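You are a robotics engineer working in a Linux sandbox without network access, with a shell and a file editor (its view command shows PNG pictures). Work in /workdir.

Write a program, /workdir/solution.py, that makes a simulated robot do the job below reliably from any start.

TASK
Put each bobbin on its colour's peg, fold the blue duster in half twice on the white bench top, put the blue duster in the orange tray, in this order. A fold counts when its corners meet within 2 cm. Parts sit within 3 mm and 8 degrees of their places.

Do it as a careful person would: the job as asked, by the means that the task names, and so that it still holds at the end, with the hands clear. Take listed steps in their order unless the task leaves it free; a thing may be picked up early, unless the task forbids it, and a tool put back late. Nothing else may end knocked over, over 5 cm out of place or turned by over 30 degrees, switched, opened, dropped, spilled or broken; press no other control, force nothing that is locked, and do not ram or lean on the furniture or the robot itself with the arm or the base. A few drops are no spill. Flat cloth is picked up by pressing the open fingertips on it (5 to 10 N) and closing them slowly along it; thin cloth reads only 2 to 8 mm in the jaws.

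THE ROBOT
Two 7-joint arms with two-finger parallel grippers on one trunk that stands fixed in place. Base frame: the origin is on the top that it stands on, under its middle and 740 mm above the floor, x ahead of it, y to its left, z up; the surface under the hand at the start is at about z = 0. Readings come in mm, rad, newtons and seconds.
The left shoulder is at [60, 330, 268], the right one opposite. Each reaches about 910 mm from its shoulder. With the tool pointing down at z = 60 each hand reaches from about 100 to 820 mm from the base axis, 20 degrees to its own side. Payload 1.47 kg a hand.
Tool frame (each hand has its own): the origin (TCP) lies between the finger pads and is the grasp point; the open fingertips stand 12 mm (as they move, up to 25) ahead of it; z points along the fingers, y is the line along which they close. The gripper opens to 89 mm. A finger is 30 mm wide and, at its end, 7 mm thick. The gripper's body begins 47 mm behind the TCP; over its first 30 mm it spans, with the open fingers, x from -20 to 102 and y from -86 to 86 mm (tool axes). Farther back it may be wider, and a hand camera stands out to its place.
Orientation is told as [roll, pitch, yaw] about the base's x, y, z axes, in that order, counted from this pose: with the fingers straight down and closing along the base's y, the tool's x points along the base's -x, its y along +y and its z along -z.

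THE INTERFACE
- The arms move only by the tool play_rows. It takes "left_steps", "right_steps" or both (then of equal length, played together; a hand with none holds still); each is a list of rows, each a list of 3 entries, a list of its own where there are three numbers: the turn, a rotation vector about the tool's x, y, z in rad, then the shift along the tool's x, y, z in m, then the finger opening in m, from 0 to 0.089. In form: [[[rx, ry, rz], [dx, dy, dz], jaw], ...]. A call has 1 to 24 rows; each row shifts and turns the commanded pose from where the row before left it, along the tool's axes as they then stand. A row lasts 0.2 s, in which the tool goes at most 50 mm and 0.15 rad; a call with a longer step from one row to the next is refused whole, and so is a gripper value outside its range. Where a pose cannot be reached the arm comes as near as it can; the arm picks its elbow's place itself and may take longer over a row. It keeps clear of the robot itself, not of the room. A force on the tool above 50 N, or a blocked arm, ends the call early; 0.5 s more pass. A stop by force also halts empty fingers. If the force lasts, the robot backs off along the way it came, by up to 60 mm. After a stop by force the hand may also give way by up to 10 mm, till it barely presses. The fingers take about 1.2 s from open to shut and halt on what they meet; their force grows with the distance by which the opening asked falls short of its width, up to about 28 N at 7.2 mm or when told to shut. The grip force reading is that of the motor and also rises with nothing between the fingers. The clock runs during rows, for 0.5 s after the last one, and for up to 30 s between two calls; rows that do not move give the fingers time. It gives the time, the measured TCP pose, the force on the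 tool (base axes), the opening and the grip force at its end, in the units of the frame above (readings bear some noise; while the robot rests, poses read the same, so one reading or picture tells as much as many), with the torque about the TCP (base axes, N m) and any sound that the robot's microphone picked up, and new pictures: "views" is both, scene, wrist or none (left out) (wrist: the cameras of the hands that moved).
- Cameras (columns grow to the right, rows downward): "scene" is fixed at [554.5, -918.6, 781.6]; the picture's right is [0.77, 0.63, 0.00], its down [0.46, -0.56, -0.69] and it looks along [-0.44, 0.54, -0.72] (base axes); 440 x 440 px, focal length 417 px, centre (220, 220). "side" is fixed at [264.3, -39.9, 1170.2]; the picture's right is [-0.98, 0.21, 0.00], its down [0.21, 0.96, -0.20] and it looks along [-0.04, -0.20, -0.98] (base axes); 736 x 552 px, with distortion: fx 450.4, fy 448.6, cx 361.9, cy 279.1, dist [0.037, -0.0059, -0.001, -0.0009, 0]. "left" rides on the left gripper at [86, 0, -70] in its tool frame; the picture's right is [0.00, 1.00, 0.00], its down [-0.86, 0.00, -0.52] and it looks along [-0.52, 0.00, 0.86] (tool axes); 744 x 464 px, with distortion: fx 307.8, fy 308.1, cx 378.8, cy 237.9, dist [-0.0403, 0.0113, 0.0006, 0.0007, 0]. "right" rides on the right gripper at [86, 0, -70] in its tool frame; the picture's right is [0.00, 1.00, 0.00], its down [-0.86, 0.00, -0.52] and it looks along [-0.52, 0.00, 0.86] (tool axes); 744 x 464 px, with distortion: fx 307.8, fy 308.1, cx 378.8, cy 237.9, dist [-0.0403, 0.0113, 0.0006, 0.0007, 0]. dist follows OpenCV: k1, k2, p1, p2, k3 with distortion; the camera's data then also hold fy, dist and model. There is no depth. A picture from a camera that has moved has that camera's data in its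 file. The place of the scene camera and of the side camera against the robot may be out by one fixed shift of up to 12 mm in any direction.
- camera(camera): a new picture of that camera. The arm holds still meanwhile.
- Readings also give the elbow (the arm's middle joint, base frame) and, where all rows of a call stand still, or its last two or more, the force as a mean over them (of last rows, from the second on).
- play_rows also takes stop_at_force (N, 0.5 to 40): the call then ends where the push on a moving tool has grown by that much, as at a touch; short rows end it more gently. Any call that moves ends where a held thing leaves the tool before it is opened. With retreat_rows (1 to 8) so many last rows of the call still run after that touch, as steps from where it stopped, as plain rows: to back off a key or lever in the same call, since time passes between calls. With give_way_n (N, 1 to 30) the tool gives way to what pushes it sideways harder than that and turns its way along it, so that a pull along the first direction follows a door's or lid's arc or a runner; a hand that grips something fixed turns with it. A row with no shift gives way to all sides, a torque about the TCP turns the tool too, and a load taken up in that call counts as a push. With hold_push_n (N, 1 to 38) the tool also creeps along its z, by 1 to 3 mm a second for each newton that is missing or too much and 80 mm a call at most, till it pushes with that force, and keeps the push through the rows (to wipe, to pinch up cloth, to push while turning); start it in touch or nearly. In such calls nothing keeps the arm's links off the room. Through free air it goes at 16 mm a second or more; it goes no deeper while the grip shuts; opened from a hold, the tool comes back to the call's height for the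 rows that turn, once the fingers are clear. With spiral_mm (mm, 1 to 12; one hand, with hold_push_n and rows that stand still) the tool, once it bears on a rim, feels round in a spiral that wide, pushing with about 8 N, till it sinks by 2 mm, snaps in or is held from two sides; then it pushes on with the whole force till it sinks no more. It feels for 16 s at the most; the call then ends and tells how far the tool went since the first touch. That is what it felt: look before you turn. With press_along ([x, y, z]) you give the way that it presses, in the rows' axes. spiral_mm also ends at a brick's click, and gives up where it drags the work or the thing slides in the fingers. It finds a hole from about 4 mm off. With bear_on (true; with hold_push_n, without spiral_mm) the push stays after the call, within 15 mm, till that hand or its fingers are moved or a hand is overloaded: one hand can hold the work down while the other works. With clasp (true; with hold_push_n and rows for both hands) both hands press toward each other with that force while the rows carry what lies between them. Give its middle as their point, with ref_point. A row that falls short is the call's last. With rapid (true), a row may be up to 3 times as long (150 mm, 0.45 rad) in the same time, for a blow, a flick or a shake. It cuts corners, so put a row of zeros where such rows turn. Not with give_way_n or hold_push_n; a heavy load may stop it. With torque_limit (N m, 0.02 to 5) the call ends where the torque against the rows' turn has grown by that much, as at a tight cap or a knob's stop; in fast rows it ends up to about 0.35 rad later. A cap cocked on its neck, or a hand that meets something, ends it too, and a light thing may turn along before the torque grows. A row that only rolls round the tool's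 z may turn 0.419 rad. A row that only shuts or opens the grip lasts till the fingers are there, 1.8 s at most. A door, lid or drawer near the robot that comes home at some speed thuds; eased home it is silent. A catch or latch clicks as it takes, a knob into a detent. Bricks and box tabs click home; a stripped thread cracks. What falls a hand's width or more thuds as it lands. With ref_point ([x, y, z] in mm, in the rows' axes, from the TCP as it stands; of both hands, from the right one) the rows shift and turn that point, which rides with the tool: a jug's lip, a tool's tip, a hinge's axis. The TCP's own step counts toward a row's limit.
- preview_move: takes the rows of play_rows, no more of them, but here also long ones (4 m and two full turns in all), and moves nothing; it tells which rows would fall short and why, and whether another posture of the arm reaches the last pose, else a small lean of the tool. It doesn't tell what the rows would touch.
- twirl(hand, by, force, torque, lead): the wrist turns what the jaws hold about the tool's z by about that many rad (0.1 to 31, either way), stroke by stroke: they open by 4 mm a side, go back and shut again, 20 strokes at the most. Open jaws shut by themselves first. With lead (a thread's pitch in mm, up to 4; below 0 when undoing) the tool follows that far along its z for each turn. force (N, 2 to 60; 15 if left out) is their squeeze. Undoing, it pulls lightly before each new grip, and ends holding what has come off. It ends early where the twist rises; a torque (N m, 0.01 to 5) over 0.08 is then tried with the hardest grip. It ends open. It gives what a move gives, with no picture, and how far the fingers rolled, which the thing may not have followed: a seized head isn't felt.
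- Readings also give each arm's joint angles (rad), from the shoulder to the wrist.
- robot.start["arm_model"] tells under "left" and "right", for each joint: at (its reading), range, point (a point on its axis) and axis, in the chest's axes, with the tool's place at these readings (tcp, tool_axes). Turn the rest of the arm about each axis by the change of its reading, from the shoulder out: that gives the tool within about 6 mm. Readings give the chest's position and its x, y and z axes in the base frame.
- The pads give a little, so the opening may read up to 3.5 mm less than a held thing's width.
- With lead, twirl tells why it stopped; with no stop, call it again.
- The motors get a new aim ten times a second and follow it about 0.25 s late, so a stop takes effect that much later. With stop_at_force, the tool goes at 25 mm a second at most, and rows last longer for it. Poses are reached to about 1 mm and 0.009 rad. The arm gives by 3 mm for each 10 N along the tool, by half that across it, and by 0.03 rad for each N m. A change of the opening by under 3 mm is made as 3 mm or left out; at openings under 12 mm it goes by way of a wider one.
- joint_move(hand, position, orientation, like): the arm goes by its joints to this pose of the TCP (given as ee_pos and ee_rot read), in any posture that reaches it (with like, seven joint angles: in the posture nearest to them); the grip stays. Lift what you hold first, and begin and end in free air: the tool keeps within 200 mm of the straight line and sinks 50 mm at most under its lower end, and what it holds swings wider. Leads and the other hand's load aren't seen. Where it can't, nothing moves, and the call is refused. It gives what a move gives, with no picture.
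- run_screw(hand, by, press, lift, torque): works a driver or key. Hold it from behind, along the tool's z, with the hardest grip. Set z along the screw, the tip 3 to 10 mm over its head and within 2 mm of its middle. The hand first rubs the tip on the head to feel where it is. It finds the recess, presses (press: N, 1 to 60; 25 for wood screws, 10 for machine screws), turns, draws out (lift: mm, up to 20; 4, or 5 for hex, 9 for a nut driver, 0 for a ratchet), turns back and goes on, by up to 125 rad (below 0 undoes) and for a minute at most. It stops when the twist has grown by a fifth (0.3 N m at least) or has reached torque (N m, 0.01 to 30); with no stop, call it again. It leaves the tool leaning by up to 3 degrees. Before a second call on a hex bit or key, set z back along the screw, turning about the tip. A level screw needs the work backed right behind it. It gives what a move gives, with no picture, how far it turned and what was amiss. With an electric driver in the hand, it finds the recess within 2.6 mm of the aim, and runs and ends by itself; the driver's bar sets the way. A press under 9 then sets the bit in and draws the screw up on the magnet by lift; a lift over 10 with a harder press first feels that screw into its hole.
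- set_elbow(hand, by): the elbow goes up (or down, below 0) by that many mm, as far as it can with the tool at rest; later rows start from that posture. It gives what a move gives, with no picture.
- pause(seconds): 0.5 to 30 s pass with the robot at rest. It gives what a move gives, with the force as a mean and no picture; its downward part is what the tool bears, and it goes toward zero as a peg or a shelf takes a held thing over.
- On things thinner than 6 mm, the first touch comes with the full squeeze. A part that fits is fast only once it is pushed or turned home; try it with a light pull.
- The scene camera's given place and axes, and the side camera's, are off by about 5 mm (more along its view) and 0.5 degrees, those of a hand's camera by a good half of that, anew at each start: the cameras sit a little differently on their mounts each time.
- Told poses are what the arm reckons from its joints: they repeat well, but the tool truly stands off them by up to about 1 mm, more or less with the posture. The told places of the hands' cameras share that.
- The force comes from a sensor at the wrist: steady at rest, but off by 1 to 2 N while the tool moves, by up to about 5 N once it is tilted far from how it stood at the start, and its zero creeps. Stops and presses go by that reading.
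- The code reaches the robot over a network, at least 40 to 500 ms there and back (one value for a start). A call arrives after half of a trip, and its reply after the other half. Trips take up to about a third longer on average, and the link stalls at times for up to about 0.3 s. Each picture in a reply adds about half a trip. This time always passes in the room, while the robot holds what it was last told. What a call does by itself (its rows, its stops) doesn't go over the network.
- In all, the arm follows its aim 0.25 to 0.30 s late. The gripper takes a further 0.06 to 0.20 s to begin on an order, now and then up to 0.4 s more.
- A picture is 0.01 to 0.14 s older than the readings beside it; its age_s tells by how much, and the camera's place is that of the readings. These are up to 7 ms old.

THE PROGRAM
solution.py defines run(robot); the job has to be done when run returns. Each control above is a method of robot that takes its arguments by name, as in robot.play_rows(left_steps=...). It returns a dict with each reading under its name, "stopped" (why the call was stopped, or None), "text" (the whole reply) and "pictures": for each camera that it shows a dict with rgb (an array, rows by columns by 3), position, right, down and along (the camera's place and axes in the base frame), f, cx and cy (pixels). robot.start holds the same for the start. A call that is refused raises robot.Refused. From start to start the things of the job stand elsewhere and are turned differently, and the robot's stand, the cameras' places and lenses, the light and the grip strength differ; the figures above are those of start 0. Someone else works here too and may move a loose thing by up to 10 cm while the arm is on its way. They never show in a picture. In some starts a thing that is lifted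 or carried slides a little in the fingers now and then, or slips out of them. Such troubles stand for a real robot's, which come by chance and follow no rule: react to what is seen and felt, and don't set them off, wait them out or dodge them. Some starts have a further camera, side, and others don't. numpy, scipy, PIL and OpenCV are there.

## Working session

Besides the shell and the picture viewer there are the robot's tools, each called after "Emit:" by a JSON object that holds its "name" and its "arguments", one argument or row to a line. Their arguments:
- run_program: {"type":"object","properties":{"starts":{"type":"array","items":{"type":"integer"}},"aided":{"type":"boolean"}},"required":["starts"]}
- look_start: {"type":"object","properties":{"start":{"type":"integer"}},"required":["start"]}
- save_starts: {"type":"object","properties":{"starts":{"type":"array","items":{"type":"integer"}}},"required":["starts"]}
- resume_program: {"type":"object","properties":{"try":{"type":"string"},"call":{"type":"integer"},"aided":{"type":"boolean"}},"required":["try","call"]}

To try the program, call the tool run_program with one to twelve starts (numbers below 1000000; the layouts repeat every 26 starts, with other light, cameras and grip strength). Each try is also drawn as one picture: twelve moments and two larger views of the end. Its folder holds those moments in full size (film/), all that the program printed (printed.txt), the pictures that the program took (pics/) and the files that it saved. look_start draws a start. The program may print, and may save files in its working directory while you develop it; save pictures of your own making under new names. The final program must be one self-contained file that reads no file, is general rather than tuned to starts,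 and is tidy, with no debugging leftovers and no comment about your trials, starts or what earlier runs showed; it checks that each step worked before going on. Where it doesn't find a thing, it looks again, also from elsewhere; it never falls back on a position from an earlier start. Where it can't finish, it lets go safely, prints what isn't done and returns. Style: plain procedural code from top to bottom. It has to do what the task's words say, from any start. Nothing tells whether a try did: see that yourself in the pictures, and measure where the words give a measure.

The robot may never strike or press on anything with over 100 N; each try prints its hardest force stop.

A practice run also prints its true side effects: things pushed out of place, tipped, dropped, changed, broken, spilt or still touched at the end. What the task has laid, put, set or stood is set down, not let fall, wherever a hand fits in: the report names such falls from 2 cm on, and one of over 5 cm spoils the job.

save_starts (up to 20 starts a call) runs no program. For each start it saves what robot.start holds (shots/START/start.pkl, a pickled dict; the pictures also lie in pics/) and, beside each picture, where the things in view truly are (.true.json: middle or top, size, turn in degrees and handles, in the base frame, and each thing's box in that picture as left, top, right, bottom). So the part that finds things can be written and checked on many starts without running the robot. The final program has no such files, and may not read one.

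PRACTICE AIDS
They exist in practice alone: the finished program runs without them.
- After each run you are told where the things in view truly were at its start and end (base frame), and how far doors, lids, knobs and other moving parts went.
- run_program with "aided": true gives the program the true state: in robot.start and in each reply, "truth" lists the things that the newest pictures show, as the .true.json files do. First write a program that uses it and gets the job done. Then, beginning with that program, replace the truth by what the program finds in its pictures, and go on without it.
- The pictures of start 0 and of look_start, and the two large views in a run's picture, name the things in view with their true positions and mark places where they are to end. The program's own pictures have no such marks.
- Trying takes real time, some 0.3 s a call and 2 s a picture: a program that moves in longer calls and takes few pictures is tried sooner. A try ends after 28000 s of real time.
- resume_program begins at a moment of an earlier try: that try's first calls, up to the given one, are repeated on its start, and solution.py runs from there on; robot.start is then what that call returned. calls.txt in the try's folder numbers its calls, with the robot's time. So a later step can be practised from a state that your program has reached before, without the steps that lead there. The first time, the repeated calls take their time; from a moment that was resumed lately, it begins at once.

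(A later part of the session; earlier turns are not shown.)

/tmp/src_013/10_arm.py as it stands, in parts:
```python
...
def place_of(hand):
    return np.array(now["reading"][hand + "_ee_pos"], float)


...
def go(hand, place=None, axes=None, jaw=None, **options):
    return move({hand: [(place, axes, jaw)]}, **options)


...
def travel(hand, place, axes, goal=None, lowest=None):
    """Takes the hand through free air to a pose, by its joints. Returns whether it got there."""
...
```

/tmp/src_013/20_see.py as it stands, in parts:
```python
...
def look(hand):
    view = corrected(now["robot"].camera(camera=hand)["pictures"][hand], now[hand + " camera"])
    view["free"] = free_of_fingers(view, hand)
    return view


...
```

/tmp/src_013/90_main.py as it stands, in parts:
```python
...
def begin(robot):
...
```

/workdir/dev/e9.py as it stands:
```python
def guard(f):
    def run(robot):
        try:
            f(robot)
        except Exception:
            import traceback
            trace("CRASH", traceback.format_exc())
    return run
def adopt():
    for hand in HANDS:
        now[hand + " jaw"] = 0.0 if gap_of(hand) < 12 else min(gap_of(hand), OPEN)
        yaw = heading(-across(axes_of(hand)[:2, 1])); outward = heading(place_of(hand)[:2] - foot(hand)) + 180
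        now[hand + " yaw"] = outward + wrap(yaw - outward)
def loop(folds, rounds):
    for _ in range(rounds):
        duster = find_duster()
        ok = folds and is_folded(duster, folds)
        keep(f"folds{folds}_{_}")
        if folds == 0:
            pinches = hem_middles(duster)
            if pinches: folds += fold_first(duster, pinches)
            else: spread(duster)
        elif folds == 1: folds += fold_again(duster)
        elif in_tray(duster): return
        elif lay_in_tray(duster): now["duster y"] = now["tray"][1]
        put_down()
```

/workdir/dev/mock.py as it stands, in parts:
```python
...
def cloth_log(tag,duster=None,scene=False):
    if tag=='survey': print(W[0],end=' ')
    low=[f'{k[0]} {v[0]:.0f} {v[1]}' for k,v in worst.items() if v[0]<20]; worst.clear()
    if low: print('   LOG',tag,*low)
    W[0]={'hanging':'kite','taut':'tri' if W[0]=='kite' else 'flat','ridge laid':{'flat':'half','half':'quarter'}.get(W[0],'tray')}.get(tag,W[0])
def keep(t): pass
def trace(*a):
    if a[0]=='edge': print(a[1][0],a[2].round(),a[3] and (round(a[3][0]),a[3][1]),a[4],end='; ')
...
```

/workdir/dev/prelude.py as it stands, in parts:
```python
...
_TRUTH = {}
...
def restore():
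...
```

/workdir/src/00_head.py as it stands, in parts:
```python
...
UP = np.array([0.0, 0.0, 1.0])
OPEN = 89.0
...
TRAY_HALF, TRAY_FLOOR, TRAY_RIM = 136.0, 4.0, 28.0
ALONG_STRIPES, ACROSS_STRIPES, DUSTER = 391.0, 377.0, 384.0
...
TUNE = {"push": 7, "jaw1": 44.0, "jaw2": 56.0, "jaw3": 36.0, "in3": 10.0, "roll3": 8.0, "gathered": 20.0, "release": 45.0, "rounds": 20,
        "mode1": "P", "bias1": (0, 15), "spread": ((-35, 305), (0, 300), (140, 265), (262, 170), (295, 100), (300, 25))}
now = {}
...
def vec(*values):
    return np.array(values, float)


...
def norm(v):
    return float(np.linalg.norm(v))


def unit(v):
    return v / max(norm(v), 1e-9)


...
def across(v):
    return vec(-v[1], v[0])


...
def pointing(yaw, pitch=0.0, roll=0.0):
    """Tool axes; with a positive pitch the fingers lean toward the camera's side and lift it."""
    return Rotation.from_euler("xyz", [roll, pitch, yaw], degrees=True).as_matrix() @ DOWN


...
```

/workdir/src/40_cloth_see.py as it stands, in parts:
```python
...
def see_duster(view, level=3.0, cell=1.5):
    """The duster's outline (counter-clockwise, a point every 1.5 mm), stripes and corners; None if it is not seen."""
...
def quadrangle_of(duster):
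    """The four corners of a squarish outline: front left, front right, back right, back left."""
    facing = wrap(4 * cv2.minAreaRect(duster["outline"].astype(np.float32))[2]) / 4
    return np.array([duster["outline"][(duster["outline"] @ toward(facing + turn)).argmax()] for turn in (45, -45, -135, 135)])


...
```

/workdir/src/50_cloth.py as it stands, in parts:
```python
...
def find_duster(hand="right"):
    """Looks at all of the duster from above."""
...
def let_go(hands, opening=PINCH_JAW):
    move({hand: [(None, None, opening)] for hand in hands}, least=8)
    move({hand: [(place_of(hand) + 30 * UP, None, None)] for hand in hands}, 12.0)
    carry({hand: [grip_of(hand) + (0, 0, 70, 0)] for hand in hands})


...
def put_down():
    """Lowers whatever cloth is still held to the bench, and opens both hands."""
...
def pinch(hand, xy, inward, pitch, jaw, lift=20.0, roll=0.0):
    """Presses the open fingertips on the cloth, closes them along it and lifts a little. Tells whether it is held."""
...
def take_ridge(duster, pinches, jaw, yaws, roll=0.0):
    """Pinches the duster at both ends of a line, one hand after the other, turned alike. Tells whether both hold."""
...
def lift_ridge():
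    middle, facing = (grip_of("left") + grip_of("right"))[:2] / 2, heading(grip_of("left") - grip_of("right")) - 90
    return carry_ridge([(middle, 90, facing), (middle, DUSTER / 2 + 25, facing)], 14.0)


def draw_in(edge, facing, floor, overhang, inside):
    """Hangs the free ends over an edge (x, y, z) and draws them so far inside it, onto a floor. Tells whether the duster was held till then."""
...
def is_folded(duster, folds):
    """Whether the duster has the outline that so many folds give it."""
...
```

```bash
cd /workdir && cat src/20_see.py; cat dev/l2.py dev/pv.py; ls runs; nproc
```

```text
# ---------------------------------------------------------------- pictures

def corrected(picture, correction):
    """The picture with its camera shifted and turned, in the camera's own axes."""
    frame = np.array([picture["right"], picture["down"], picture["along"]], float).T
    return {"rgb": picture["rgb"], "told": picture, "place": np.array(picture["position"], float) + frame @ correction[:3],
            "frame": frame @ Rotation.from_rotvec(correction[3:], degrees=True).as_matrix(),
            "matrix": np.array([[picture["f"], 0, picture["cx"]], [0, picture.get("fy", picture["f"]), picture["cy"]], [0, 0, 1.0]]),
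            "dist": np.array(picture.get("dist", [0.0] * 5), float)}


def look(hand):
    view = corrected(now["robot"].camera(camera=hand)["pictures"][hand], now[hand + " camera"])
    view["free"] = free_of_fingers(view, hand)
    return view


def free_of_fingers(view, hand):
    """Mask of the part of a hand camera's picture that its own fingers do not hide."""
    mask = np.full(view["rgb"].shape[:2], 255, np.uint8)
    half = gap_of(hand) / 2
    for side in (-1, 1):
        for outline in (((half - 3, 28), (half + 12, 28), (half + 19, 5), (half + 22, -22), (half - 3, -22)),
                        ((half + 19, -8), (half + 62, -40), (half + 62, -50), (half - 3, -50), (half - 3, -20))):
            corners = np.array([(x, side * y, z) for x in (-18, 18) for y, z in outline])
            pixels = np.column_stack(project(view, corners @ axes_of(hand).T + place_of(hand)))
            cv2.fillConvexPoly(mask, cv2.convexHull(pixels[pixels[:, 0] > -9000].astype(np.int32)), 0)
    mask[-22:] = 0
    return mask


def project(view, points):
    local = (np.asarray(points, float) - view["place"]) @ view["frame"]
    depth = np.maximum(local[..., 2], 1e-3)
    x, y = local[..., 0] / depth, local[..., 1] / depth
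    square = np.minimum(x * x + y * y, 9.0)
    k1, k2, p1, p2, k3 = view["dist"]
    radial = 1 + square * (k1 + square * (k2 + square * k3))
    u = view["matrix"][0, 0] * (x * radial + 2 * p1 * x * y + p2 * (square + 2 * x * x)) + view["matrix"][0, 2]
    v = view["matrix"][1, 1] * (y * radial + p1 * (square + 2 * y * y) + 2 * p2 * x * y) + view["matrix"][1, 2]
    return np.where(square < 9, u, -9999.0), np.where(square < 9, v, -9999.0)


def rays(view, pixels):
    flat = cv2.undistortPoints(np.asarray(pixels, float).reshape(-1, 1, 2), view["matrix"], view["dist"]).reshape(-1, 2)
    return np.column_stack([flat, np.ones(len(flat))]) @ view["frame"].T


def on_level(view, pixels, z):
    """Where the pixels' rays meet the level z."""
    lines = rays(view, pixels)
    return (view["place"] + lines * ((z - view["place"][2]) / lines[:, 2:]))[:, :2]


def sample(view, xy, z, image=None):
    """Colours at a two-dimensional array of points at heights z, and which of them are in sight."""
    u, v = (c.astype(np.float32) for c in project(view, np.dstack([xy, np.broadcast_to(z, xy.shape[:2])])))
    colours = cv2.remap(np.ascontiguousarray(view["rgb"] if image is None else image), u, v, cv2.INTER_LINEAR)
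    return colours.astype(np.float32), cv2.remap(view["free"], u, v, cv2.INTER_LINEAR) == 255


def grid(low, high, cell):
    return np.dstack(np.meshgrid(np.arange(low[0], high[0], cell), np.arange(low[1], high[1], cell), indexing="ij"))


def bench_white(view):
    """The colour that the bench has in this picture."""
    if "white" not in view:
        colours, seen = sample(view, grid((-150, -900), (now["front"] - 20, 700), 12.0), 0)
        colours = colours[seen & (colours.min(axis=2) > 0.75 * colours.max(axis=2)) & (colours.max(axis=2) > 70)]
        view["white"] = np.median(colours, axis=0) if len(colours) > 20 else vec(150, 150, 150)
    return view["white"]


def balanced(view, colours):
    """Colours against the bench's, which becomes (1, 1, 1)."""
    return colours / bench_white(view).astype(np.float32)


def colour_fit(shades, colour):
    """How well balanced shades fit a named colour, from 0 to 1."""
    red, green, blue = np.moveaxis(np.log(np.maximum(shades, 0.02)), -1, 0)
    hue, strength = np.degrees(np.arctan2(blue - green, red - green)), np.hypot(blue - green, red - green)
    light = (red + green + blue) / 3
    if colour == "white":
        return np.exp(-0.5 * (strength / 0.12) ** 4) * np.clip((light + 0.25) / 0.2, 0, 1)
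    if colour == "black":
        return np.exp(-0.5 * (strength / 0.22) ** 4) * np.clip((-0.45 - light) / 0.25, 0, 1)
    middle, spread = HUES[colour]
    return np.exp(-0.5 * (wrap(hue - middle) / spread) ** 4) * np.clip((strength - 0.2) / 0.2, 0, 1)


def is_bare(shades):
    return (shades.min(axis=-1) > 0.55) & (shades.min(axis=-1) > 0.8 * shades.max(axis=-1))


def ring_mean(image, inner, outer, cell):
    reach = int(outer / cell) + 1
    distance = cell * np.hypot(*np.mgrid[-reach:reach + 1, -reach:reach + 1])
    kernel = ((distance >= inner) & (distance <= outer)).astype(np.float32)
    return cv2.filter2D(image.astype(np.float32), -1, kernel / kernel.sum(), borderType=cv2.BORDER_CONSTANT)


def rim_points(view, centre, radius, z, reach, spokes=48):
    """Points of sharpest change of colour near a circle, with the strength of that change."""
    step = reach / 12
    radii = radius + step * np.arange(-16, 17)
    spokes = np.array([toward(a) for a in np.arange(spokes) * 360.0 / spokes])
    colours, seen = sample(view, centre + spokes[:, None] * radii[None, :, None], z)
    change = np.linalg.norm(ndimage.gaussian_filter1d(balanced(view, colours), 1.5, axis=1, order=1), axis=2)
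    rows, best = np.arange(len(spokes)), change[:, 4:-4].argmax(axis=1) + 4
    before, peak, after = change[rows, best - 1], change[rows, best], change[rows, best + 1]
    offset = np.clip(0.5 * (after - before) / np.maximum(2 * peak - before - after, 1e-6), -0.5, 0.5)
    good = seen.all(axis=1) & (peak >= before) & (peak >= after) & (peak * 12 > 0.06)
    return (centre + spokes * (radii[best] + step * offset)[:, None])[good]


def fit_circle(view, centre, radius, z, reaches):
    """Centre of a circle of known size near a guess, and the share of its rim that was found."""
    share = 0.0
    for reach in reaches:
        points = rim_points(view, centre, radius, z, reach)
        if len(points) < 10:
            return centre, 0.0
        fit = least_squares(lambda c: np.linalg.norm(points - c, axis=1) - radius, centre, loss="cauchy", f_scale=reach / 5)
        centre, share = fit.x, np.sum(np.abs(fit.fun) < 1.3) / 48
    return centre, share


# ---------------------------------------------------------------- bobbins and holder in pictures

def see_bobbin(view, colour, low, high, top=BOBBIN_HEIGHT, cell=1.5):
    """The middle of the best upright bobbin of a colour within a box, and its score; None if there is none."""
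    xy = grid(np.asarray(low) - 25, np.asarray(high) + 25, cell)
    colours, seen = sample(view, xy, top)
    shades = balanced(view, cv2.GaussianBlur(colours, (0, 0), 1.0 / cell))
    light = np.log(shades.mean(axis=2) + 0.03)
    flange = ring_mean(light, 8, 16, cell)
    evenness = np.sqrt(np.maximum(ring_mean(light * light, 8, 16, cell) - flange ** 2, 0))
    bore = flange - ring_mean(light, 0, 3.2, cell)
    score = ring_mean(colour_fit(shades, colour) * seen, 7, 17, cell) ** 2 * np.clip(bore - 1.5 * evenness, 0, 0.5)
    for hand in HANDS:
        score[np.linalg.norm(xy - foot(hand), axis=2) < 80] = 0
    for _ in range(3):
        best = np.unravel_index(score.argmax(), score.shape)
        if score[best] < 0.04:
            break
        centre, bore_share = fit_circle(view, xy[best], BORE_RADIUS, top, (3.0, 2.0))
        centre, share = fit_circle(view, centre, BOBBIN_RADIUS, top, (2.5, 1.5))
        if share + bore_share > 1.0 and share > 0.3 and norm(centre - xy[best]) < 4:
            return centre, float(score[best]) * (share + bore_share)
        score[np.linalg.norm(xy - xy[best], axis=2) < 15] = 0
    return None


def lying_scores(view, colour, poses, level):
    """How well a bobbin on its side fits the picture at each of the poses (x, y, turn of its axis)."""
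    middle = np.column_stack([poses[:, :2], np.full(len(poses), level + BOBBIN_RADIUS)])
    axis = np.column_stack([toward(poses[:, 2]).T, np.zeros(len(poses))])
    side = np.cross(axis, view["place"] - middle)
    side /= np.linalg.norm(side, axis=1, keepdims=True)
    facing = np.cross(side, axis)

    def share(name, lengths, radius, angles):
        points = np.stack([middle + s * axis + radius * (toward(a)[0] * facing + toward(a)[1] * side)
                           for s in lengths for a in angles], axis=1)
        colours, seen = sample(view, points[..., :2], points[..., 2])
        return (colour_fit(balanced(view, colours), name) * seen).mean(axis=1)

    flanges = [share(colour, [s], BOBBIN_RADIUS, (-60, -30, 0, 30, 60)) for s in (-21.5, 21.5)]
    winding = share("copper", (-17, -9, 0, 9, 17), WINDING_RADIUS, (-55, -25, 0, 25, 55))
    beyond = share("copper", (-12, 0, 12), WINDING_RADIUS + 2, (-90, 90)) + share("copper", (-22, 22), BOBBIN_RADIUS, (-40, 0, 40))
    return winding * (1 - beyond / 2) * np.sqrt(flanges[0] * flanges[1])


def see_lying_bobbin(view, colour, low, high, standing):
    """Pose (x, y, turn of its axis) of a bobbin on its side within a box; None if there is none."""
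    xy = grid(np.asarray(low) - 15, np.asarray(high) + 15, 3.0)
    colours, seen = sample(view, xy, 25.0)
    copper = colour_fit(balanced(view, colours), "copper") * seen
    blobs = ring_mean(copper, 0, 14, 3.0) - ring_mean(copper, 32, 40, 3.0)
    for spot, radius in standing:
        blobs[np.linalg.norm(xy - spot, axis=2) < radius + 6] = 0
    best = (0.4, None)
    for _ in range(10):
        peak = np.unravel_index(blobs.argmax(), blobs.shape)
        if blobs[peak] < 0.3:
            break
        blobs[np.linalg.norm(xy - xy[peak], axis=2) < 25] = 0
        pose = vec(*xy[peak], 0)
        for steps in ((3, 3, 18), (1, 1, 3)):
            poses = pose + steps * np.array(list(itertools.product(range(-5, 6), repeat=3)))
            scores = lying_scores(view, colour, poses, level_at(pose[:2]))
            pose = poses[scores.argmax()]
        if scores.max() > best[0]:
            best = (scores.max(), poses[scores > 0.92 * scores.max()].mean(axis=0))
    return best[1]


def peg_places(pose):
    return pose[:2] + PEG_GRID @ plane_turn(pose[2]).T


def search_holder(view, low, high, colours=None, seated=(), cell=3.0):
    """Rough pose (x, y, turn) of the holder within a box, its pegs' colours and a score up to 1."""
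    xy = grid(np.asarray(low) - 110, np.asarray(high) + 110, cell)
    discs = {}
    for colour in COLOURS:
        level, radius = (PLATE_TOP + BOBBIN_HEIGHT, BOBBIN_RADIUS) if colour in seated else (PLATE_TOP, DISC_RADIUS)
        shades, seen = sample(view, xy, level)
        fit = colour_fit(balanced(view, shades), colour) * seen
        discs[colour] = np.maximum(ring_mean(fit, 0, radius - 2, cell) - 0.8 * ring_mean(fit, radius + 2, radius + 10, cell), 0)
    any_disc = np.max(list(discs.values()), axis=0)
    maps = [any_disc] * 6 if colours is None else [discs[colour] for colour in colours]
    edge, best = int(80 / cell), (-1.0, None, None)
    rows, columns = np.array(any_disc.shape) - edge
    for turn in np.arange(0.0, 180.0 if colours is None else 360.0, 3.0):
        offsets = np.rint(peg_places(vec(0, 0, turn)) / cell).astype(int)
        total = sum(m[edge + i:rows + i, edge + j:columns + j] for m, (i, j) in zip(maps, offsets))
        if total.max() > best[0]:
            index = np.array(np.unravel_index(total.argmax(), total.shape)) + edge
            best = (float(total.max()), vec(*xy[tuple(index)], turn), index + offsets)
    table = np.array([[discs[colour][tuple(cell_index)] for colour in COLOURS] for cell_index in best[2]])
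    if colours is None:
        colours = [COLOURS[k] for k in linear_sum_assignment(-table)[1]]
    return best[1], colours, float(np.mean([table[i, COLOURS.index(colour)] for i, colour in enumerate(colours)]))


def disc_rims(view, pose, reach):
    rims = [rim_points(view, peg, DISC_RADIUS, PLATE_TOP, reach, 60) for peg in peg_places(pose)]
    return np.vstack(rims), np.repeat(np.arange(6), [len(rim) for rim in rims])


def fit_holder(view, pose, reaches=(5.0, 3.0, 1.5)):
    """The holder's pose from the rims of its colour discs, and how many rim points agree with it."""
    count = 0
    for reach in reaches:
        points, owners = disc_rims(view, pose, reach)
        if len(points) < 20:
            return pose, 0
        fit = least_squares(lambda p: np.linalg.norm(points - peg_places(p)[owners], axis=1) - DISC_RADIUS,
                            pose, loss="cauchy", f_scale=reach / 5)
        pose, count = fit.x, int(np.sum(np.abs(fit.fun) < 0.7))
    return pose, count


def calibrate(views, poses):
    """The hand camera's seat on its mount, and the holder's pose, from views of it from several sides."""
    guess = np.concatenate([np.zeros(6), np.median(poses, axis=0)])
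    for reach in (4.0, 2.5, 1.5):
        seen = []
        for view, pose in zip(views, poses):
            points, owners = disc_rims(view, pose, reach)
            near = np.abs(np.linalg.norm(points - peg_places(pose)[owners], axis=1) - DISC_RADIUS) < reach / 2
            pixels = np.column_stack(project(view, np.column_stack([points, np.full(len(points), PLATE_TOP)])))
            seen.append((view["told"], pixels[near], owners[near]))

        def misfit(values):
            parts = [values[:3] / 2.5, values[3:6] / 0.25]
            for told, pixels, owners in seen:
                points = on_level(corrected(told, values[:6]), pixels, PLATE_TOP)
                parts.append((np.linalg.norm(points - peg_places(values[6:])[owners], axis=1) - DISC_RADIUS) / reach)
            return np.concatenate(parts)

        guess = least_squares(misfit, guess).x
        views = [{**view, **corrected(view["told"], guess[:6])} for view in views]
        poses = [fit_holder(view, guess[6:])[0] for view in views]
    return guess[:6], guess[6:], float(np.abs(np.array(poses) - guess[6:]).max())


def on_holder(xy, margin=0.0):
    return np.all(np.abs((xy - now["holder"][:2]) @ plane_turn(now["holder"][2])) < PLATE_HALF + margin, axis=-1)


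def level_at(xy):
    return PLATE_TOP if on_holder(xy) else 0.0


def bench_edge(view, axis, sign, low, high):
    """Where the bench ends along x (axis 0) or y (axis 1) within a box, and how much of that edge is seen."""
    xy = grid(low, high, 3.0)
    colours, seen = sample(view, xy, 0)
    shades, seen, xy = (np.moveaxis(a, axis, 0)[::sign] for a in (balanced(view, colours), seen, xy))
    white = seen & is_bare(shades)
    change = np.abs(shades[3:-3] - shades[4:-2]).max(axis=2) * (white[:-6] & seen[6:])
    best = ndimage.gaussian_filter1d(change.sum(axis=1), 1.0).argmax()
    return float(xy[best + 3, 0, axis] + sign * 1.5), 3.0 * np.sum(change[max(best - 1, 0):best + 2].sum(axis=0) > 0.15)


def map_room(views):
    """Notes for each place on the bench how far it is from the nearest edge or thing, the loose bobbins aside."""
    xy = grid(MAP_CORNER, (now["front"] + 20, -MAP_CORNER[1]), MAP_CELL)
    bare = np.zeros(xy.shape[:2], bool)
    for view in views:
        colours, seen = sample(view, xy, 0)
        bare |= seen & is_bare(balanced(view, colours))
    for spot in now["spots"].values():
        bare |= spot is not None and np.linalg.norm(xy - spot[:2], axis=2) < 2 * BOBBIN_RADIUS
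    bare &= (xy[..., 0] > now["front"] - BENCH_DEPTH + 20) & (xy[..., 0] < now["front"] - 10)
    for centre in (foot("left"), foot("right"), vec(0, 0)):
        bare &= np.linalg.norm(xy - centre, axis=2) > 65
    now["room"] = ndimage.distance_transform_edt(bare) * MAP_CELL


def room_at(xy):
    return ndimage.map_coordinates(now["room"], np.reshape((xy - MAP_CORNER) / MAP_CELL, (-1, 2)).T, order=1).reshape(np.shape(xy)[:-1])
import sys,re,numpy as np
for s in sys.argv[1:]:
    for l in open(f'/workdir/runs/{s}/log.txt'):
        if re.search('touched|refused|tray \\(|KEPT|RESTORED|drift| seen ',l): continue
        l=re.sub(r'^\[(\d+)\|\d+\|c(\d+)\]\s+',r'c\2 ',l.rstrip()).replace(', ',',').replace('cloth ','').replace('.00','')
        print(re.sub(r'\s+',' ',l)[:165])
"""pv.py RUN call[:zoomx,zoomy,size] ... raw picture taken at or before that call of the try"""
import sys,glob,cv2,numpy as np
run='/workdir/runs/'+sys.argv[1]
L=[l.split() for l in open(run+'/cams.txt')]
fs=sorted(glob.glob(run+'/pics/*.png'),key=lambda f:int(f.split('/')[-1].split('_')[0]))[-len(L):]
ims=[]
for a in sys.argv[2:]:
    c,*z=a.split(':'); k=max(i for i,l in enumerate(L) if int(l[1])<=int(c)); im=cv2.imread(fs[k])
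    if z:
        x,y,w=map(int,z[0].split(',')); h=int(w*0.625); im=cv2.getRectSubPix(im,(w,h),(x,y))
    im=cv2.resize(im,(int(im.shape[1]*400/im.shape[0]),400),interpolation=cv2.INTER_CUBIC)
    im=np.clip(255*(im/255.)**0.8*1.1,0,255).astype(np.uint8); cv2.putText(im,c,(4,16),0,0.6,(0,0,255),1); ims.append(im)
W=max(i.shape[1] for i in ims); ims=[np.pad(i,((0,0),(0,W-i.shape[1]),(0,0))) for i in ims]
n=3 if len(ims) in (3,5,6) or len(ims)>6 else min(2,len(ims)); ims+=[ims[0]*0]*(-len(ims)%n)
cv2.imwrite('/workdir/v/a.png',np.vstack([np.hstack(ims[i:i+n]) for i in range(0,len(ims),n)]))
003_start0
004_start1
004_start16
004_start18
004_start20
004_start3
004_start8
005_start0
006_start10
006_start15
006_start22
006_start24
006_start3
006_start4
007_start0
007_start1
007_start10
007_start15
007_start22
007_start24
007_start3
007_start4
008_start0
008_start10
008_start11
008_start22
008_start24
008_start3
009_start10
010_start22
011_start12
011_start21
011_start23
011_start26
011_start29
011_start34
011_start36
011_start37
011_start41
011_start5
011_start50
011_start7
012_start12
012_start21
012_start23
012_start26
012_start29
012_start34
012_start36
012_start37
012_start41
012_start5
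012_start50
012_start7
013_start12
013_start13
013_start14
013_start17
013_start19
013_start2
013_start21
013_start25
013_start36
013_start41
013_start6
013_start9
014_start6
015_start6
016_start6
017_start6
018_start6
019_start6
2
```

```bash
cd /workdir && cat > dev/x4.py <<'EOF'
TUNE.update({"jaw1": 64.0, "jaw2": 68.0, "gathered": 29.0})
@guard
def run(robot):
    begin(robot); restore(); adopt()
    loop(0, 2)
    d = find_duster(); is_folded(d, 2); keep("end")
EOF
python3 build.py dev/e9.py dev/x4.py runs/017_start6/state_folds0_0.pkl
```

```text
runs/017_start6/state_folds0_0.pkl call [('240', '396.6', 'joint_move'), ('241', '396.7', 'camera')]
1775 lines
```

Emit:
{"name": "resume_program", "arguments": {
  "try": "017_start6",
  "call": 241,
  "aided": true
}}

```text
start 6: the program ran to its end; ended at 580 s after 96 calls; force stops 0; side effects: none; picture: runs/020_start6/film.png
truly, at the start (base frame, mm): bobbin holder middle [65.0, -575.0, 24.0], turned -81.0 degrees; red wire bobbin middle [318.0, -352.0, 23.0], turned 164.0 degrees; white wire bobbin middle [199.0, -453.0, 23.0], turned 115.0 degrees; green wire bobbin middle [412.0, -632.0, 23.0], turned 101.0 degrees; blue wire bobbin middle [197.0, -535.0, 23.0], turned -91.0 degrees; black wire bobbin middle [240.0, -322.0, 23.0], turned -150.0 degrees; yellow wire bobbin middle [413.0, -450.0, 23.0], turned 79.0 degrees; blue duster middle [370.0, -168.0, 22.0], its own corners [[358.0, -209.0, 1.0], [272.0, -123.0, 1.0], [432.0, -167.0, 1.0], [373.0, -247.0, 14.0]], 21% lying open; white bench top top [160.0, -210.0, 0.0], turned 90.0 degrees; cloth tray top [310.0, 175.0, 4.0], turned 90.0 degrees; orange tray middle [310.0, 175.0, 14.0], turned 90.0 degrees
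truly, at the end (base frame, mm): bobbin holder middle [65.0, -575.0, 24.0], turned -80.0 degrees; red wire bobbin middle [20.0, -514.0, 33.0], turned 66.0 degrees; white wire bobbin middle [32.0, -581.0, 33.0], turned 56.0 degrees; green wire bobbin middle [43.0, -647.0, 33.0], turned 54.0 degrees; blue wire bobbin middle [87.0, -502.0, 33.0], turned -115.0 degrees; black wire bobbin middle [99.0, -570.0, 33.0], turned 113.0 degrees; yellow wire bobbin middle [110.0, -637.0, 33.0], turned 20.0 degrees; blue duster middle [376.0, -96.0, 4.0], its own corners [[472.0, -185.0, 17.0], [459.0, -190.0, 1.0], [473.0, -184.0, 10.0], [468.0, -189.0, 7.0]], 26% lying open; white bench top top [160.0, -210.0, 0.0], turned 90.0 degrees; cloth tray top [310.0, 175.0, 4.0], turned 90.0 degrees
```

```bash
cd /workdir && python3 dev/l2.py 020_start6; cat runs/020_start6/cams.txt | tr '\n' ';'
```

```text
c14 survey ((468,-65,1),(461,-456,1),(226,-446,3),(224,-66,3)) 0.78 top 19 l=[379,446,375]/59.6
c14 hem [465.5 -68. ] 1 [277.3 -65.6] 188.50 1 1 179.76
c14 hem [ 461.8 -455.1] 0.93 [ 273.6 -455. ] 188.50 1 1 180
c19 edge left [277.2 -79.6] (89.76,0) True
c26 pinched left ((441,-50,1),(462,-446,1),(227,-444,3),(252,-69,3)) 0.74 top 24 l=[277,-79,5]/2.9
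c29 edge right [ 273.6 -441. ] (90,-9) True
c36 pinched right ((441,-58,1),(431,-453,1),(252,-444,3),(250,-71,3)) 0.67 top 28 l=[277,-80,6]/2.9 r=[273,-430,9]/3.3
c40 ridge hangs ((524,-10,44),(533,-402,44),(509,-402,33),(513,-26,37)) 0.10 top 225 l=[533,-32,209]/2.9 r=[534,-382,206]/3.3
c43 ridge laid ((467,-14,11),(462,-408,8),(474,-412,1),(481,-24,1)) 0.47 top 26 l=[305,-32,10]/2.9 r=[305,-385,12]/3.5
c55 survey ((467,-14,11),(463,-407,9),(474,-412,1),(481,-24,1)) 0.51 top 15
c55 outline 1 ((475,-23),(474,-411),(284,-404),(284,-20)) [387.4 190.2 383.3 190.8] 1.06
c60 edge left [ 297.8 -212.4] (178.55,0) True
c67 pinched left ((437,-23,12),(434,-400,8),(445,-405,1),(452,-30,1)) 0.46 top 38 l=[297,-212,7]/3.5
c71 edge right [ 458.2 -216.4] (178.55,0) True
c78 pinched right ((466,-49,13),(468,-364,5),(475,-376,1),(476,-58,1)) 0.41 top 42 l=[299,-212,9]/3.5 r=[459,-216,8]/4.8
c82 ridge hangs ((548,-182,49),(528,-174,53),(540,-178,40),(538,-184,51)) 0.05 top 245 l=[533,-9,207]/3.5 r=[533,-166,207]/4.4
c85 ridge laid ((471,-186,17),(458,-190,1),(472,-185,9),(467,-189,7)) 0.21 top 50 l=[316,-10,12]/3.5 r=[315,-167,13]/4.4
c96 survey ((472,-185,17),(459,-190,1),(473,-184,10),(468,-189,7)) 0.26 top 21
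c96 outline 2 ((467,4),(470,-183),(276,-185),(269,1)) [187.6 193.6 185.7 198. ] 1.08
1 4 right 59.6 88.9;2 6 right 59.6 88.9;3 8 right 59.6 88.9;4 10 right 59.6 88.9;5 12 right 59.6 88.9;6 14 right 59.6 88.9;7 19 left 59.6 88.9;8 26 scene 2.9 88.9;9 29 right 2.9 60.1;10 36 scene 2.9 3.3;11 40 scene 2.9 3.3;12 43 scene 2.9 3.5;13 55 right 88.9 88.4;14 60 left 60.1 88.4;15 67 scene 3.5 88.4;16 71 right 3.5 59.6;17 78 scene 3.5 4.8;18 82 scene 3.5 4.4;19 85 scene 3.5 4.4;20 96 right 88.9 88.4;
```

```bash
cd /workdir && python3 dev/pv.py 020_start6 55 78:220,200,220 85:220,200,220 96:372,232,500
```

```text
(no output)
```

View /workdir/v/a.png

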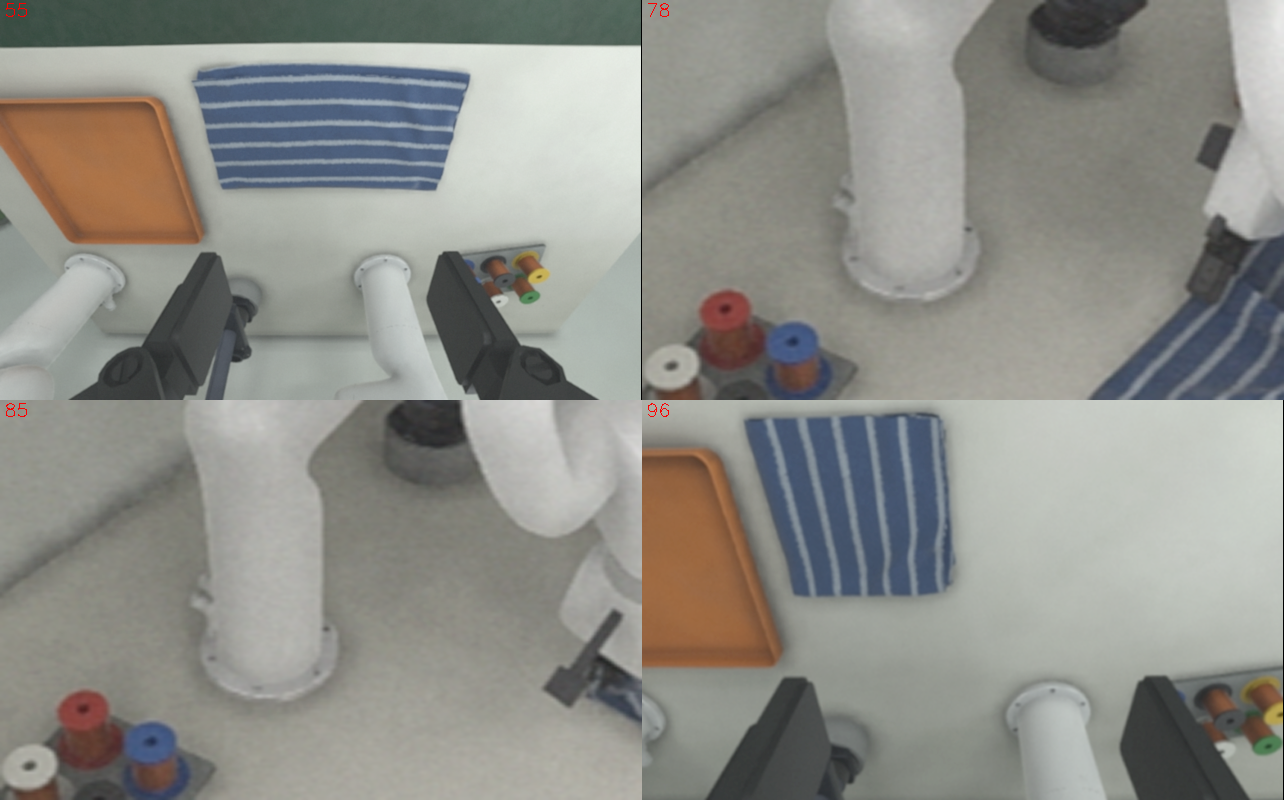

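```bash
cd /workdir && cat > dev/x5.py <<'EOF'
TUNE.update({"jaw1": 64.0, "jaw2": 68.0, "gathered": 29.0})
def spread_true():
    c = np.array(_TRUTH['blue duster']['own_corners'], float)
    return round(max(norm((a - b)[:2]) for a in c for b in c)), round(max(norm(a - b) for a in c for b in c))
def regrip(duster, jaw, inside, roll, end=18):
    back_right, back_left = quadrangle_of(duster)[2:]
    along = unit(back_left - back_right); ahead = -across(along)
    pinches = [(corner - side * end * along + inside * ahead, ahead) for corner, side in ((back_left, 1), (back_right, -1))]
    edge = vec(now["front"], now["tray"][1] - TRAY_HALF - 35 - DUSTER / 4, 0)
    return take_ridge(duster, pinches, jaw, (90, 270), roll) and lift_ridge() and draw_in(edge, 0.0, 0.0, 45.0, 25.0)
@guard
def run(robot):
    begin(robot); restore(); adopt()
    for t in TRIALS:
        d = find_duster(); is_folded(d, 2); trace("SPREAD", spread_true(), "next", t)
        if spread_true()[0] > 70: return
        regrip(d, *t); put_down()
    d = find_duster(); is_folded(d, 2); trace("SPREAD", spread_true())
TRIALS = [(64, 24, 0), (64, 24, 0), (72, 44, 0)]
EOF
python3 build.py dev/e9.py dev/x5.py runs/020_start6/state_end.pkl
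```

```text
runs/020_start6/state_end.pkl call [('336', '580.1', 'joint_move'), ('337', '580.3', 'camera')]
1788 lines
```

Emit:
{"name": "resume_program", "arguments": {
  "try": "020_start6",
  "call": 337,
  "aided": true
}}

```text
start 6: the program ran to its end; ended at 667 s after 45 calls; force stops 0; side effects: none; picture: runs/021_start6/film.png
truly, at the start (base frame, mm): bobbin holder middle [65.0, -575.0, 24.0], turned -81.0 degrees; red wire bobbin middle [318.0, -352.0, 23.0], turned 164.0 degrees; white wire bobbin middle [199.0, -453.0, 23.0], turned 115.0 degrees; green wire bobbin middle [412.0, -632.0, 23.0], turned 101.0 degrees; blue wire bobbin middle [197.0, -535.0, 23.0], turned -91.0 degrees; black wire bobbin middle [240.0, -322.0, 23.0], turned -150.0 degrees; yellow wire bobbin middle [413.0, -450.0, 23.0], turned 79.0 degrees; blue duster middle [370.0, -168.0, 22.0], its own corners [[358.0, -209.0, 1.0], [272.0, -123.0, 1.0], [432.0, -167.0, 1.0], [373.0, -247.0, 14.0]], 21% lying open; white bench top top [160.0, -210.0, 0.0], turned 90.0 degrees; cloth tray top [310.0, 175.0, 4.0], turned 90.0 degrees; orange tray middle [310.0, 175.0, 14.0], turned 90.0 degrees
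truly, at the end (base frame, mm): bobbin holder middle [65.0, -575.0, 24.0], turned -80.0 degrees; red wire bobbin middle [20.0, -514.0, 33.0], turned 66.0 degrees; white wire bobbin middle [32.0, -581.0, 33.0], turned 56.0 degrees; green wire bobbin middle [43.0, -647.0, 33.0], turned 54.0 degrees; blue wire bobbin middle [87.0, -502.0, 33.0], turned -115.0 degrees; black wire bobbin middle [99.0, -570.0, 33.0], turned 113.0 degrees; yellow wire bobbin middle [110.0, -637.0, 33.0], turned 20.0 degrees; blue duster middle [369.0, -76.0, 13.0], its own corners [[410.0, -201.0, 10.0], [478.0, -80.0, 1.0], [482.0, -140.0, 1.0], [405.0, -178.0, 1.0]], 23% lying open; white bench top top [160.0, -210.0, 0.0], turned 90.0 degrees; cloth tray top [310.0, 175.0, 4.0], turned 90.0 degrees
```

```bash
cd /workdir && python3 dev/l2.py 021_start6
```

```text
c4 survey ((472,-185,17),(459,-190,1),(473,-184,10),(468,-189,7)) 0.26 top 21
c4 outline 2 ((469,4),(469,-189),(285,-195),(270,-1)) [193. 183.6 194.9 198.8] 1.08
c4 SPREAD (15,21) next (64,24,0)
c9 edge left [295.7 -16.8] (94.42,0) True
c16 pinched left ((461,-172,17),(448,-178,1),(462,-171,9),(458,-176,7)) 0.23 top 35 l=[296,-17,8]/7.3
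c20 edge right [ 308. -175.2] (94.42,0) True
c27 pinched right ((405,-193,16),(399,-191,1),(414,-188,10),(408,-192,7)) 0.21 top 62 l=[297,-16,11]/7.3 r=[309,-175,9]/2.9
c31 ridge hangs ((515,-180,113),(541,-101,31),(543,-147,43),(501,-164,106)) 0.09 top 243 l=[533,-10,207]/7.3 r=[534,-167,207]/2.9
c34 ridge laid ((406,-201,11),(478,-80,1),(482,-140,1),(403,-177,1)) 0.21 top 52 l=[315,-9,12]/7.3 r=[315,-168,13]/2.9
c45 survey ((410,-201,10),(478,-80,1),(482,-140,1),(405,-178,1)) 0.23 top 46
c45 outline 2 ((453,15),(478,-145),(284,-167),(287,10)) [161.7 195.1 176.8 166.8] 1.19
c45 SPREAD (139,139) next (64,24,0)
```

```bash
cd /workdir && python3 dev/pv.py 021_start6 9 20 27:300,260,200 31:330,240,260
```

```text
(no output)
```

View /workdir/v/a.png

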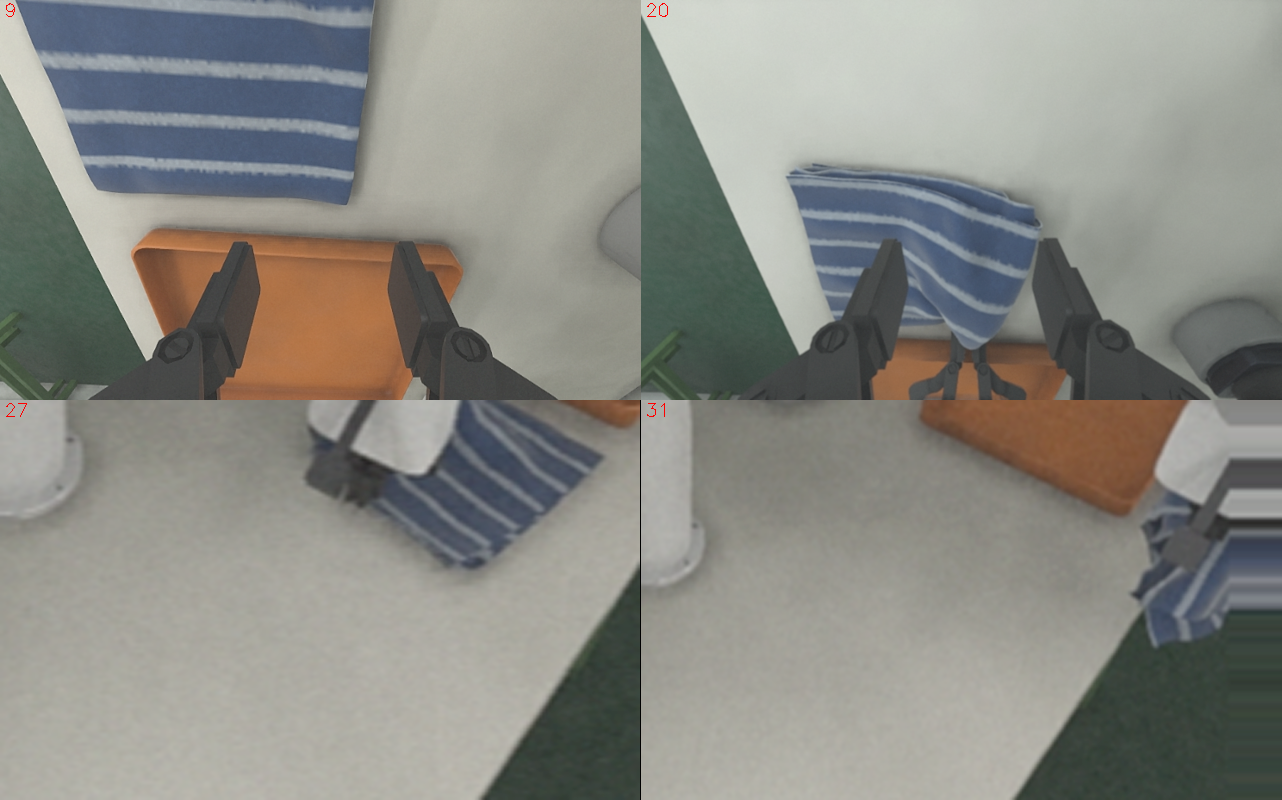

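```bash
cd /workdir && cat > dev/x6.py <<'EOF'
TUNE.update({"jaw1": 64.0, "jaw2": 68.0, "gathered": 29.0})
def spread_true():
    c = np.array(_TRUTH['blue duster']['own_corners'], float)
    return round(max(norm((a - b)[:2]) for a in c for b in c)), round(max(norm(a - b) for a in c for b in c))
def trial(hand, jaw, inside, roll, end, push):
    TUNE["push"] = push
    axes = pointing(90)
    travel(hand, vec(330, -130, 170), axes); go(hand, jaw=OPEN)
    now[hand + " yaw"] = 90
    d = see_duster(look(hand))
    back_right, back_left = quadrangle_of(d)[2:]
    along = unit(back_left - back_right); ahead = -across(along)
    xy = back_right + end * along
    near = d["outline"][np.abs((d["outline"] - xy) @ along) < 12]
    xy = xy + ahead * (((near - xy) @ ahead).min() + inside)
    trace("trial", jaw, inside, roll, end, push, back_right, back_left, xy, spread_true())
    pinch(hand, xy, ahead, 0, jaw, 8.0, roll)
    low = place_of(hand)
    go(hand, low + 30 * UP, step=10.0); look(hand); cloth_log("up")
    go(hand, low, step=10.0)
    let_go([hand], 50)
@guard
def run(robot):
    begin(robot); restore(); adopt()
    for t in TRIALS: trial("right", *t)
    look("right"); cloth_log("end")
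TRIALS = [(56, 20, 10, 35, 7), (56, 20, 10, 35, 7), (40, 12, 12, 35, 7), (74, 46, 0, 40, 7)]
EOF
python3 build.py dev/e9.py dev/x6.py runs/020_start6/state_end.pkl
```

```text
runs/020_start6/state_end.pkl call [('336', '580.1', 'joint_move'), ('337', '580.3', 'camera')]
1796 lines
```

Emit:
{"name": "resume_program", "arguments": {
  "try": "020_start6",
  "call": 337,
  "aided": true
}}

```text
start 6: the program ran to its end; ended at 686 s after 70 calls; force stops 0; side effects: none; picture: runs/022_start6/film.png
truly, at the start (base frame, mm): bobbin holder middle [65.0, -575.0, 24.0], turned -81.0 degrees; red wire bobbin middle [318.0, -352.0, 23.0], turned 164.0 degrees; white wire bobbin middle [199.0, -453.0, 23.0], turned 115.0 degrees; green wire bobbin middle [412.0, -632.0, 23.0], turned 101.0 degrees; blue wire bobbin middle [197.0, -535.0, 23.0], turned -91.0 degrees; black wire bobbin middle [240.0, -322.0, 23.0], turned -150.0 degrees; yellow wire bobbin middle [413.0, -450.0, 23.0], turned 79.0 degrees; blue duster middle [370.0, -168.0, 22.0], its own corners [[358.0, -209.0, 1.0], [272.0, -123.0, 1.0], [432.0, -167.0, 1.0], [373.0, -247.0, 14.0]], 21% lying open; white bench top top [160.0, -210.0, 0.0], turned 90.0 degrees; cloth tray top [310.0, 175.0, 4.0], turned 90.0 degrees; orange tray middle [310.0, 175.0, 14.0], turned 90.0 degrees
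truly, at the end (base frame, mm): bobbin holder middle [65.0, -575.0, 24.0], turned -80.0 degrees; red wire bobbin middle [20.0, -514.0, 33.0], turned 66.0 degrees; white wire bobbin middle [32.0, -581.0, 33.0], turned 56.0 degrees; green wire bobbin middle [43.0, -647.0, 33.0], turned 54.0 degrees; blue wire bobbin middle [87.0, -502.0, 33.0], turned -115.0 degrees; black wire bobbin middle [99.0, -570.0, 33.0], turned 113.0 degrees; yellow wire bobbin middle [110.0, -637.0, 33.0], turned 20.0 degrees; blue duster middle [317.0, -106.0, 8.0], its own corners [[368.0, -217.0, 4.0], [395.0, -200.0, 1.0], [410.0, -194.0, 10.0], [405.0, -197.0, 7.0]], 24% lying open; white bench top top [160.0, -210.0, 0.0], turned 90.0 degrees; cloth tray top [310.0, 175.0, 4.0], turned 90.0 degrees; orange tray middle [310.0, 175.0, 14.0], turned 90.0 degrees
```

```bash
cd /workdir && python3 dev/l2.py 022_start6; grep touched runs/022_start6/log.txt; awk '{printf "%s:%s ",$2,$3}' runs/022_start6/cams.txt
```

```text
c3 trial 56 20 10 35 7 [ 281.3 -183.7] [273.6 7. ] [ 293.9 -148.1] (15,21)
c10 pinched right ((460,-191,15),(459,-190,1),(473,-184,10),(468,-188,7)) 0.25 top 30 r=[294,-148,8]/9.2
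c13 up ((446,-195,15),(449,-191,1),(464,-186,10),(459,-190,7)) 0.24 top 64 r=[294,-148,38]/3.3
c20 trial 56 20 10 35 7 [ 256.8 -184.7] [261.2 0.2] [ 275.6 -150.1] (19,20)
c27 pinched right ((442,-198,14),(447,-192,1),(463,-186,10),(459,-189,7)) 0.26 top 25 r=[275,-150,7]/12.3
c30 up ((434,-203,9),(445,-192,1),(462,-186,10),(458,-190,8)) 0.25 top 55 r=[276,-150,38]/12.3
c37 trial 40 12 12 35 7 [ 251. -187.6] [257.5 -3.2] [ 262.6 -152.9] (32,32)
c44 pinched right ((420,-210,5),(444,-193,1),(460,-186,10),(456,-190,8)) 0.27 top 28 r=[262,-152,10]/2.4
c47 up ((410,-214,5),(435,-195,1),(452,-188,10),(447,-192,8)) 0.26 top 56 r=[263,-152,39]/2.4
c54 trial 74 46 0 40 7 [ 234.9 -188. ] [247.7 -5.7] [ 284.5 -151.4] (49,49)
c61 pinched right ((373,-210,5),(400,-198,1),(416,-193,10),(411,-196,7)) 0.22 top 47 r=[284,-151,9]/6.4
c64 up ((364,-215,1),(391,-201,1),(407,-196,9),(402,-198,7)) 0.21 top 76 r=[284,-152,39]/6.4
c70 end ((368,-217,4),(395,-200,1),(410,-194,10),(405,-197,7)) 0.24 top 49 r=[285,-150,109]/49.5
[591|17|c6] touched right [ 289.6 -147.2   27. ] [1. 0.] 0
[618|116|c23] touched right [ 271.8 -149.5   26.8] [ 1. -0.] 0
[643|197|c40] touched right [ 257.9 -152.2   28.9] [ 1. -0.] 0
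[668|293|c57] touched right [ 284.3 -151.5   21.5] [ 1.  -0.1] 0
3:right 10:scene 12:right 13:scene 20:right 27:scene 29:right 30:scene 37:right 44:scene 46:right 47:scene 54:right 61:scene 63:right 64:scene 69:right 70:scene 
```

```bash
cd /workdir && python3 dev/pv.py 022_start6 12:378,250,330 29:378,250,330 46:378,250,330 63:378,250,330 20 69
```

```text
(no output)
```

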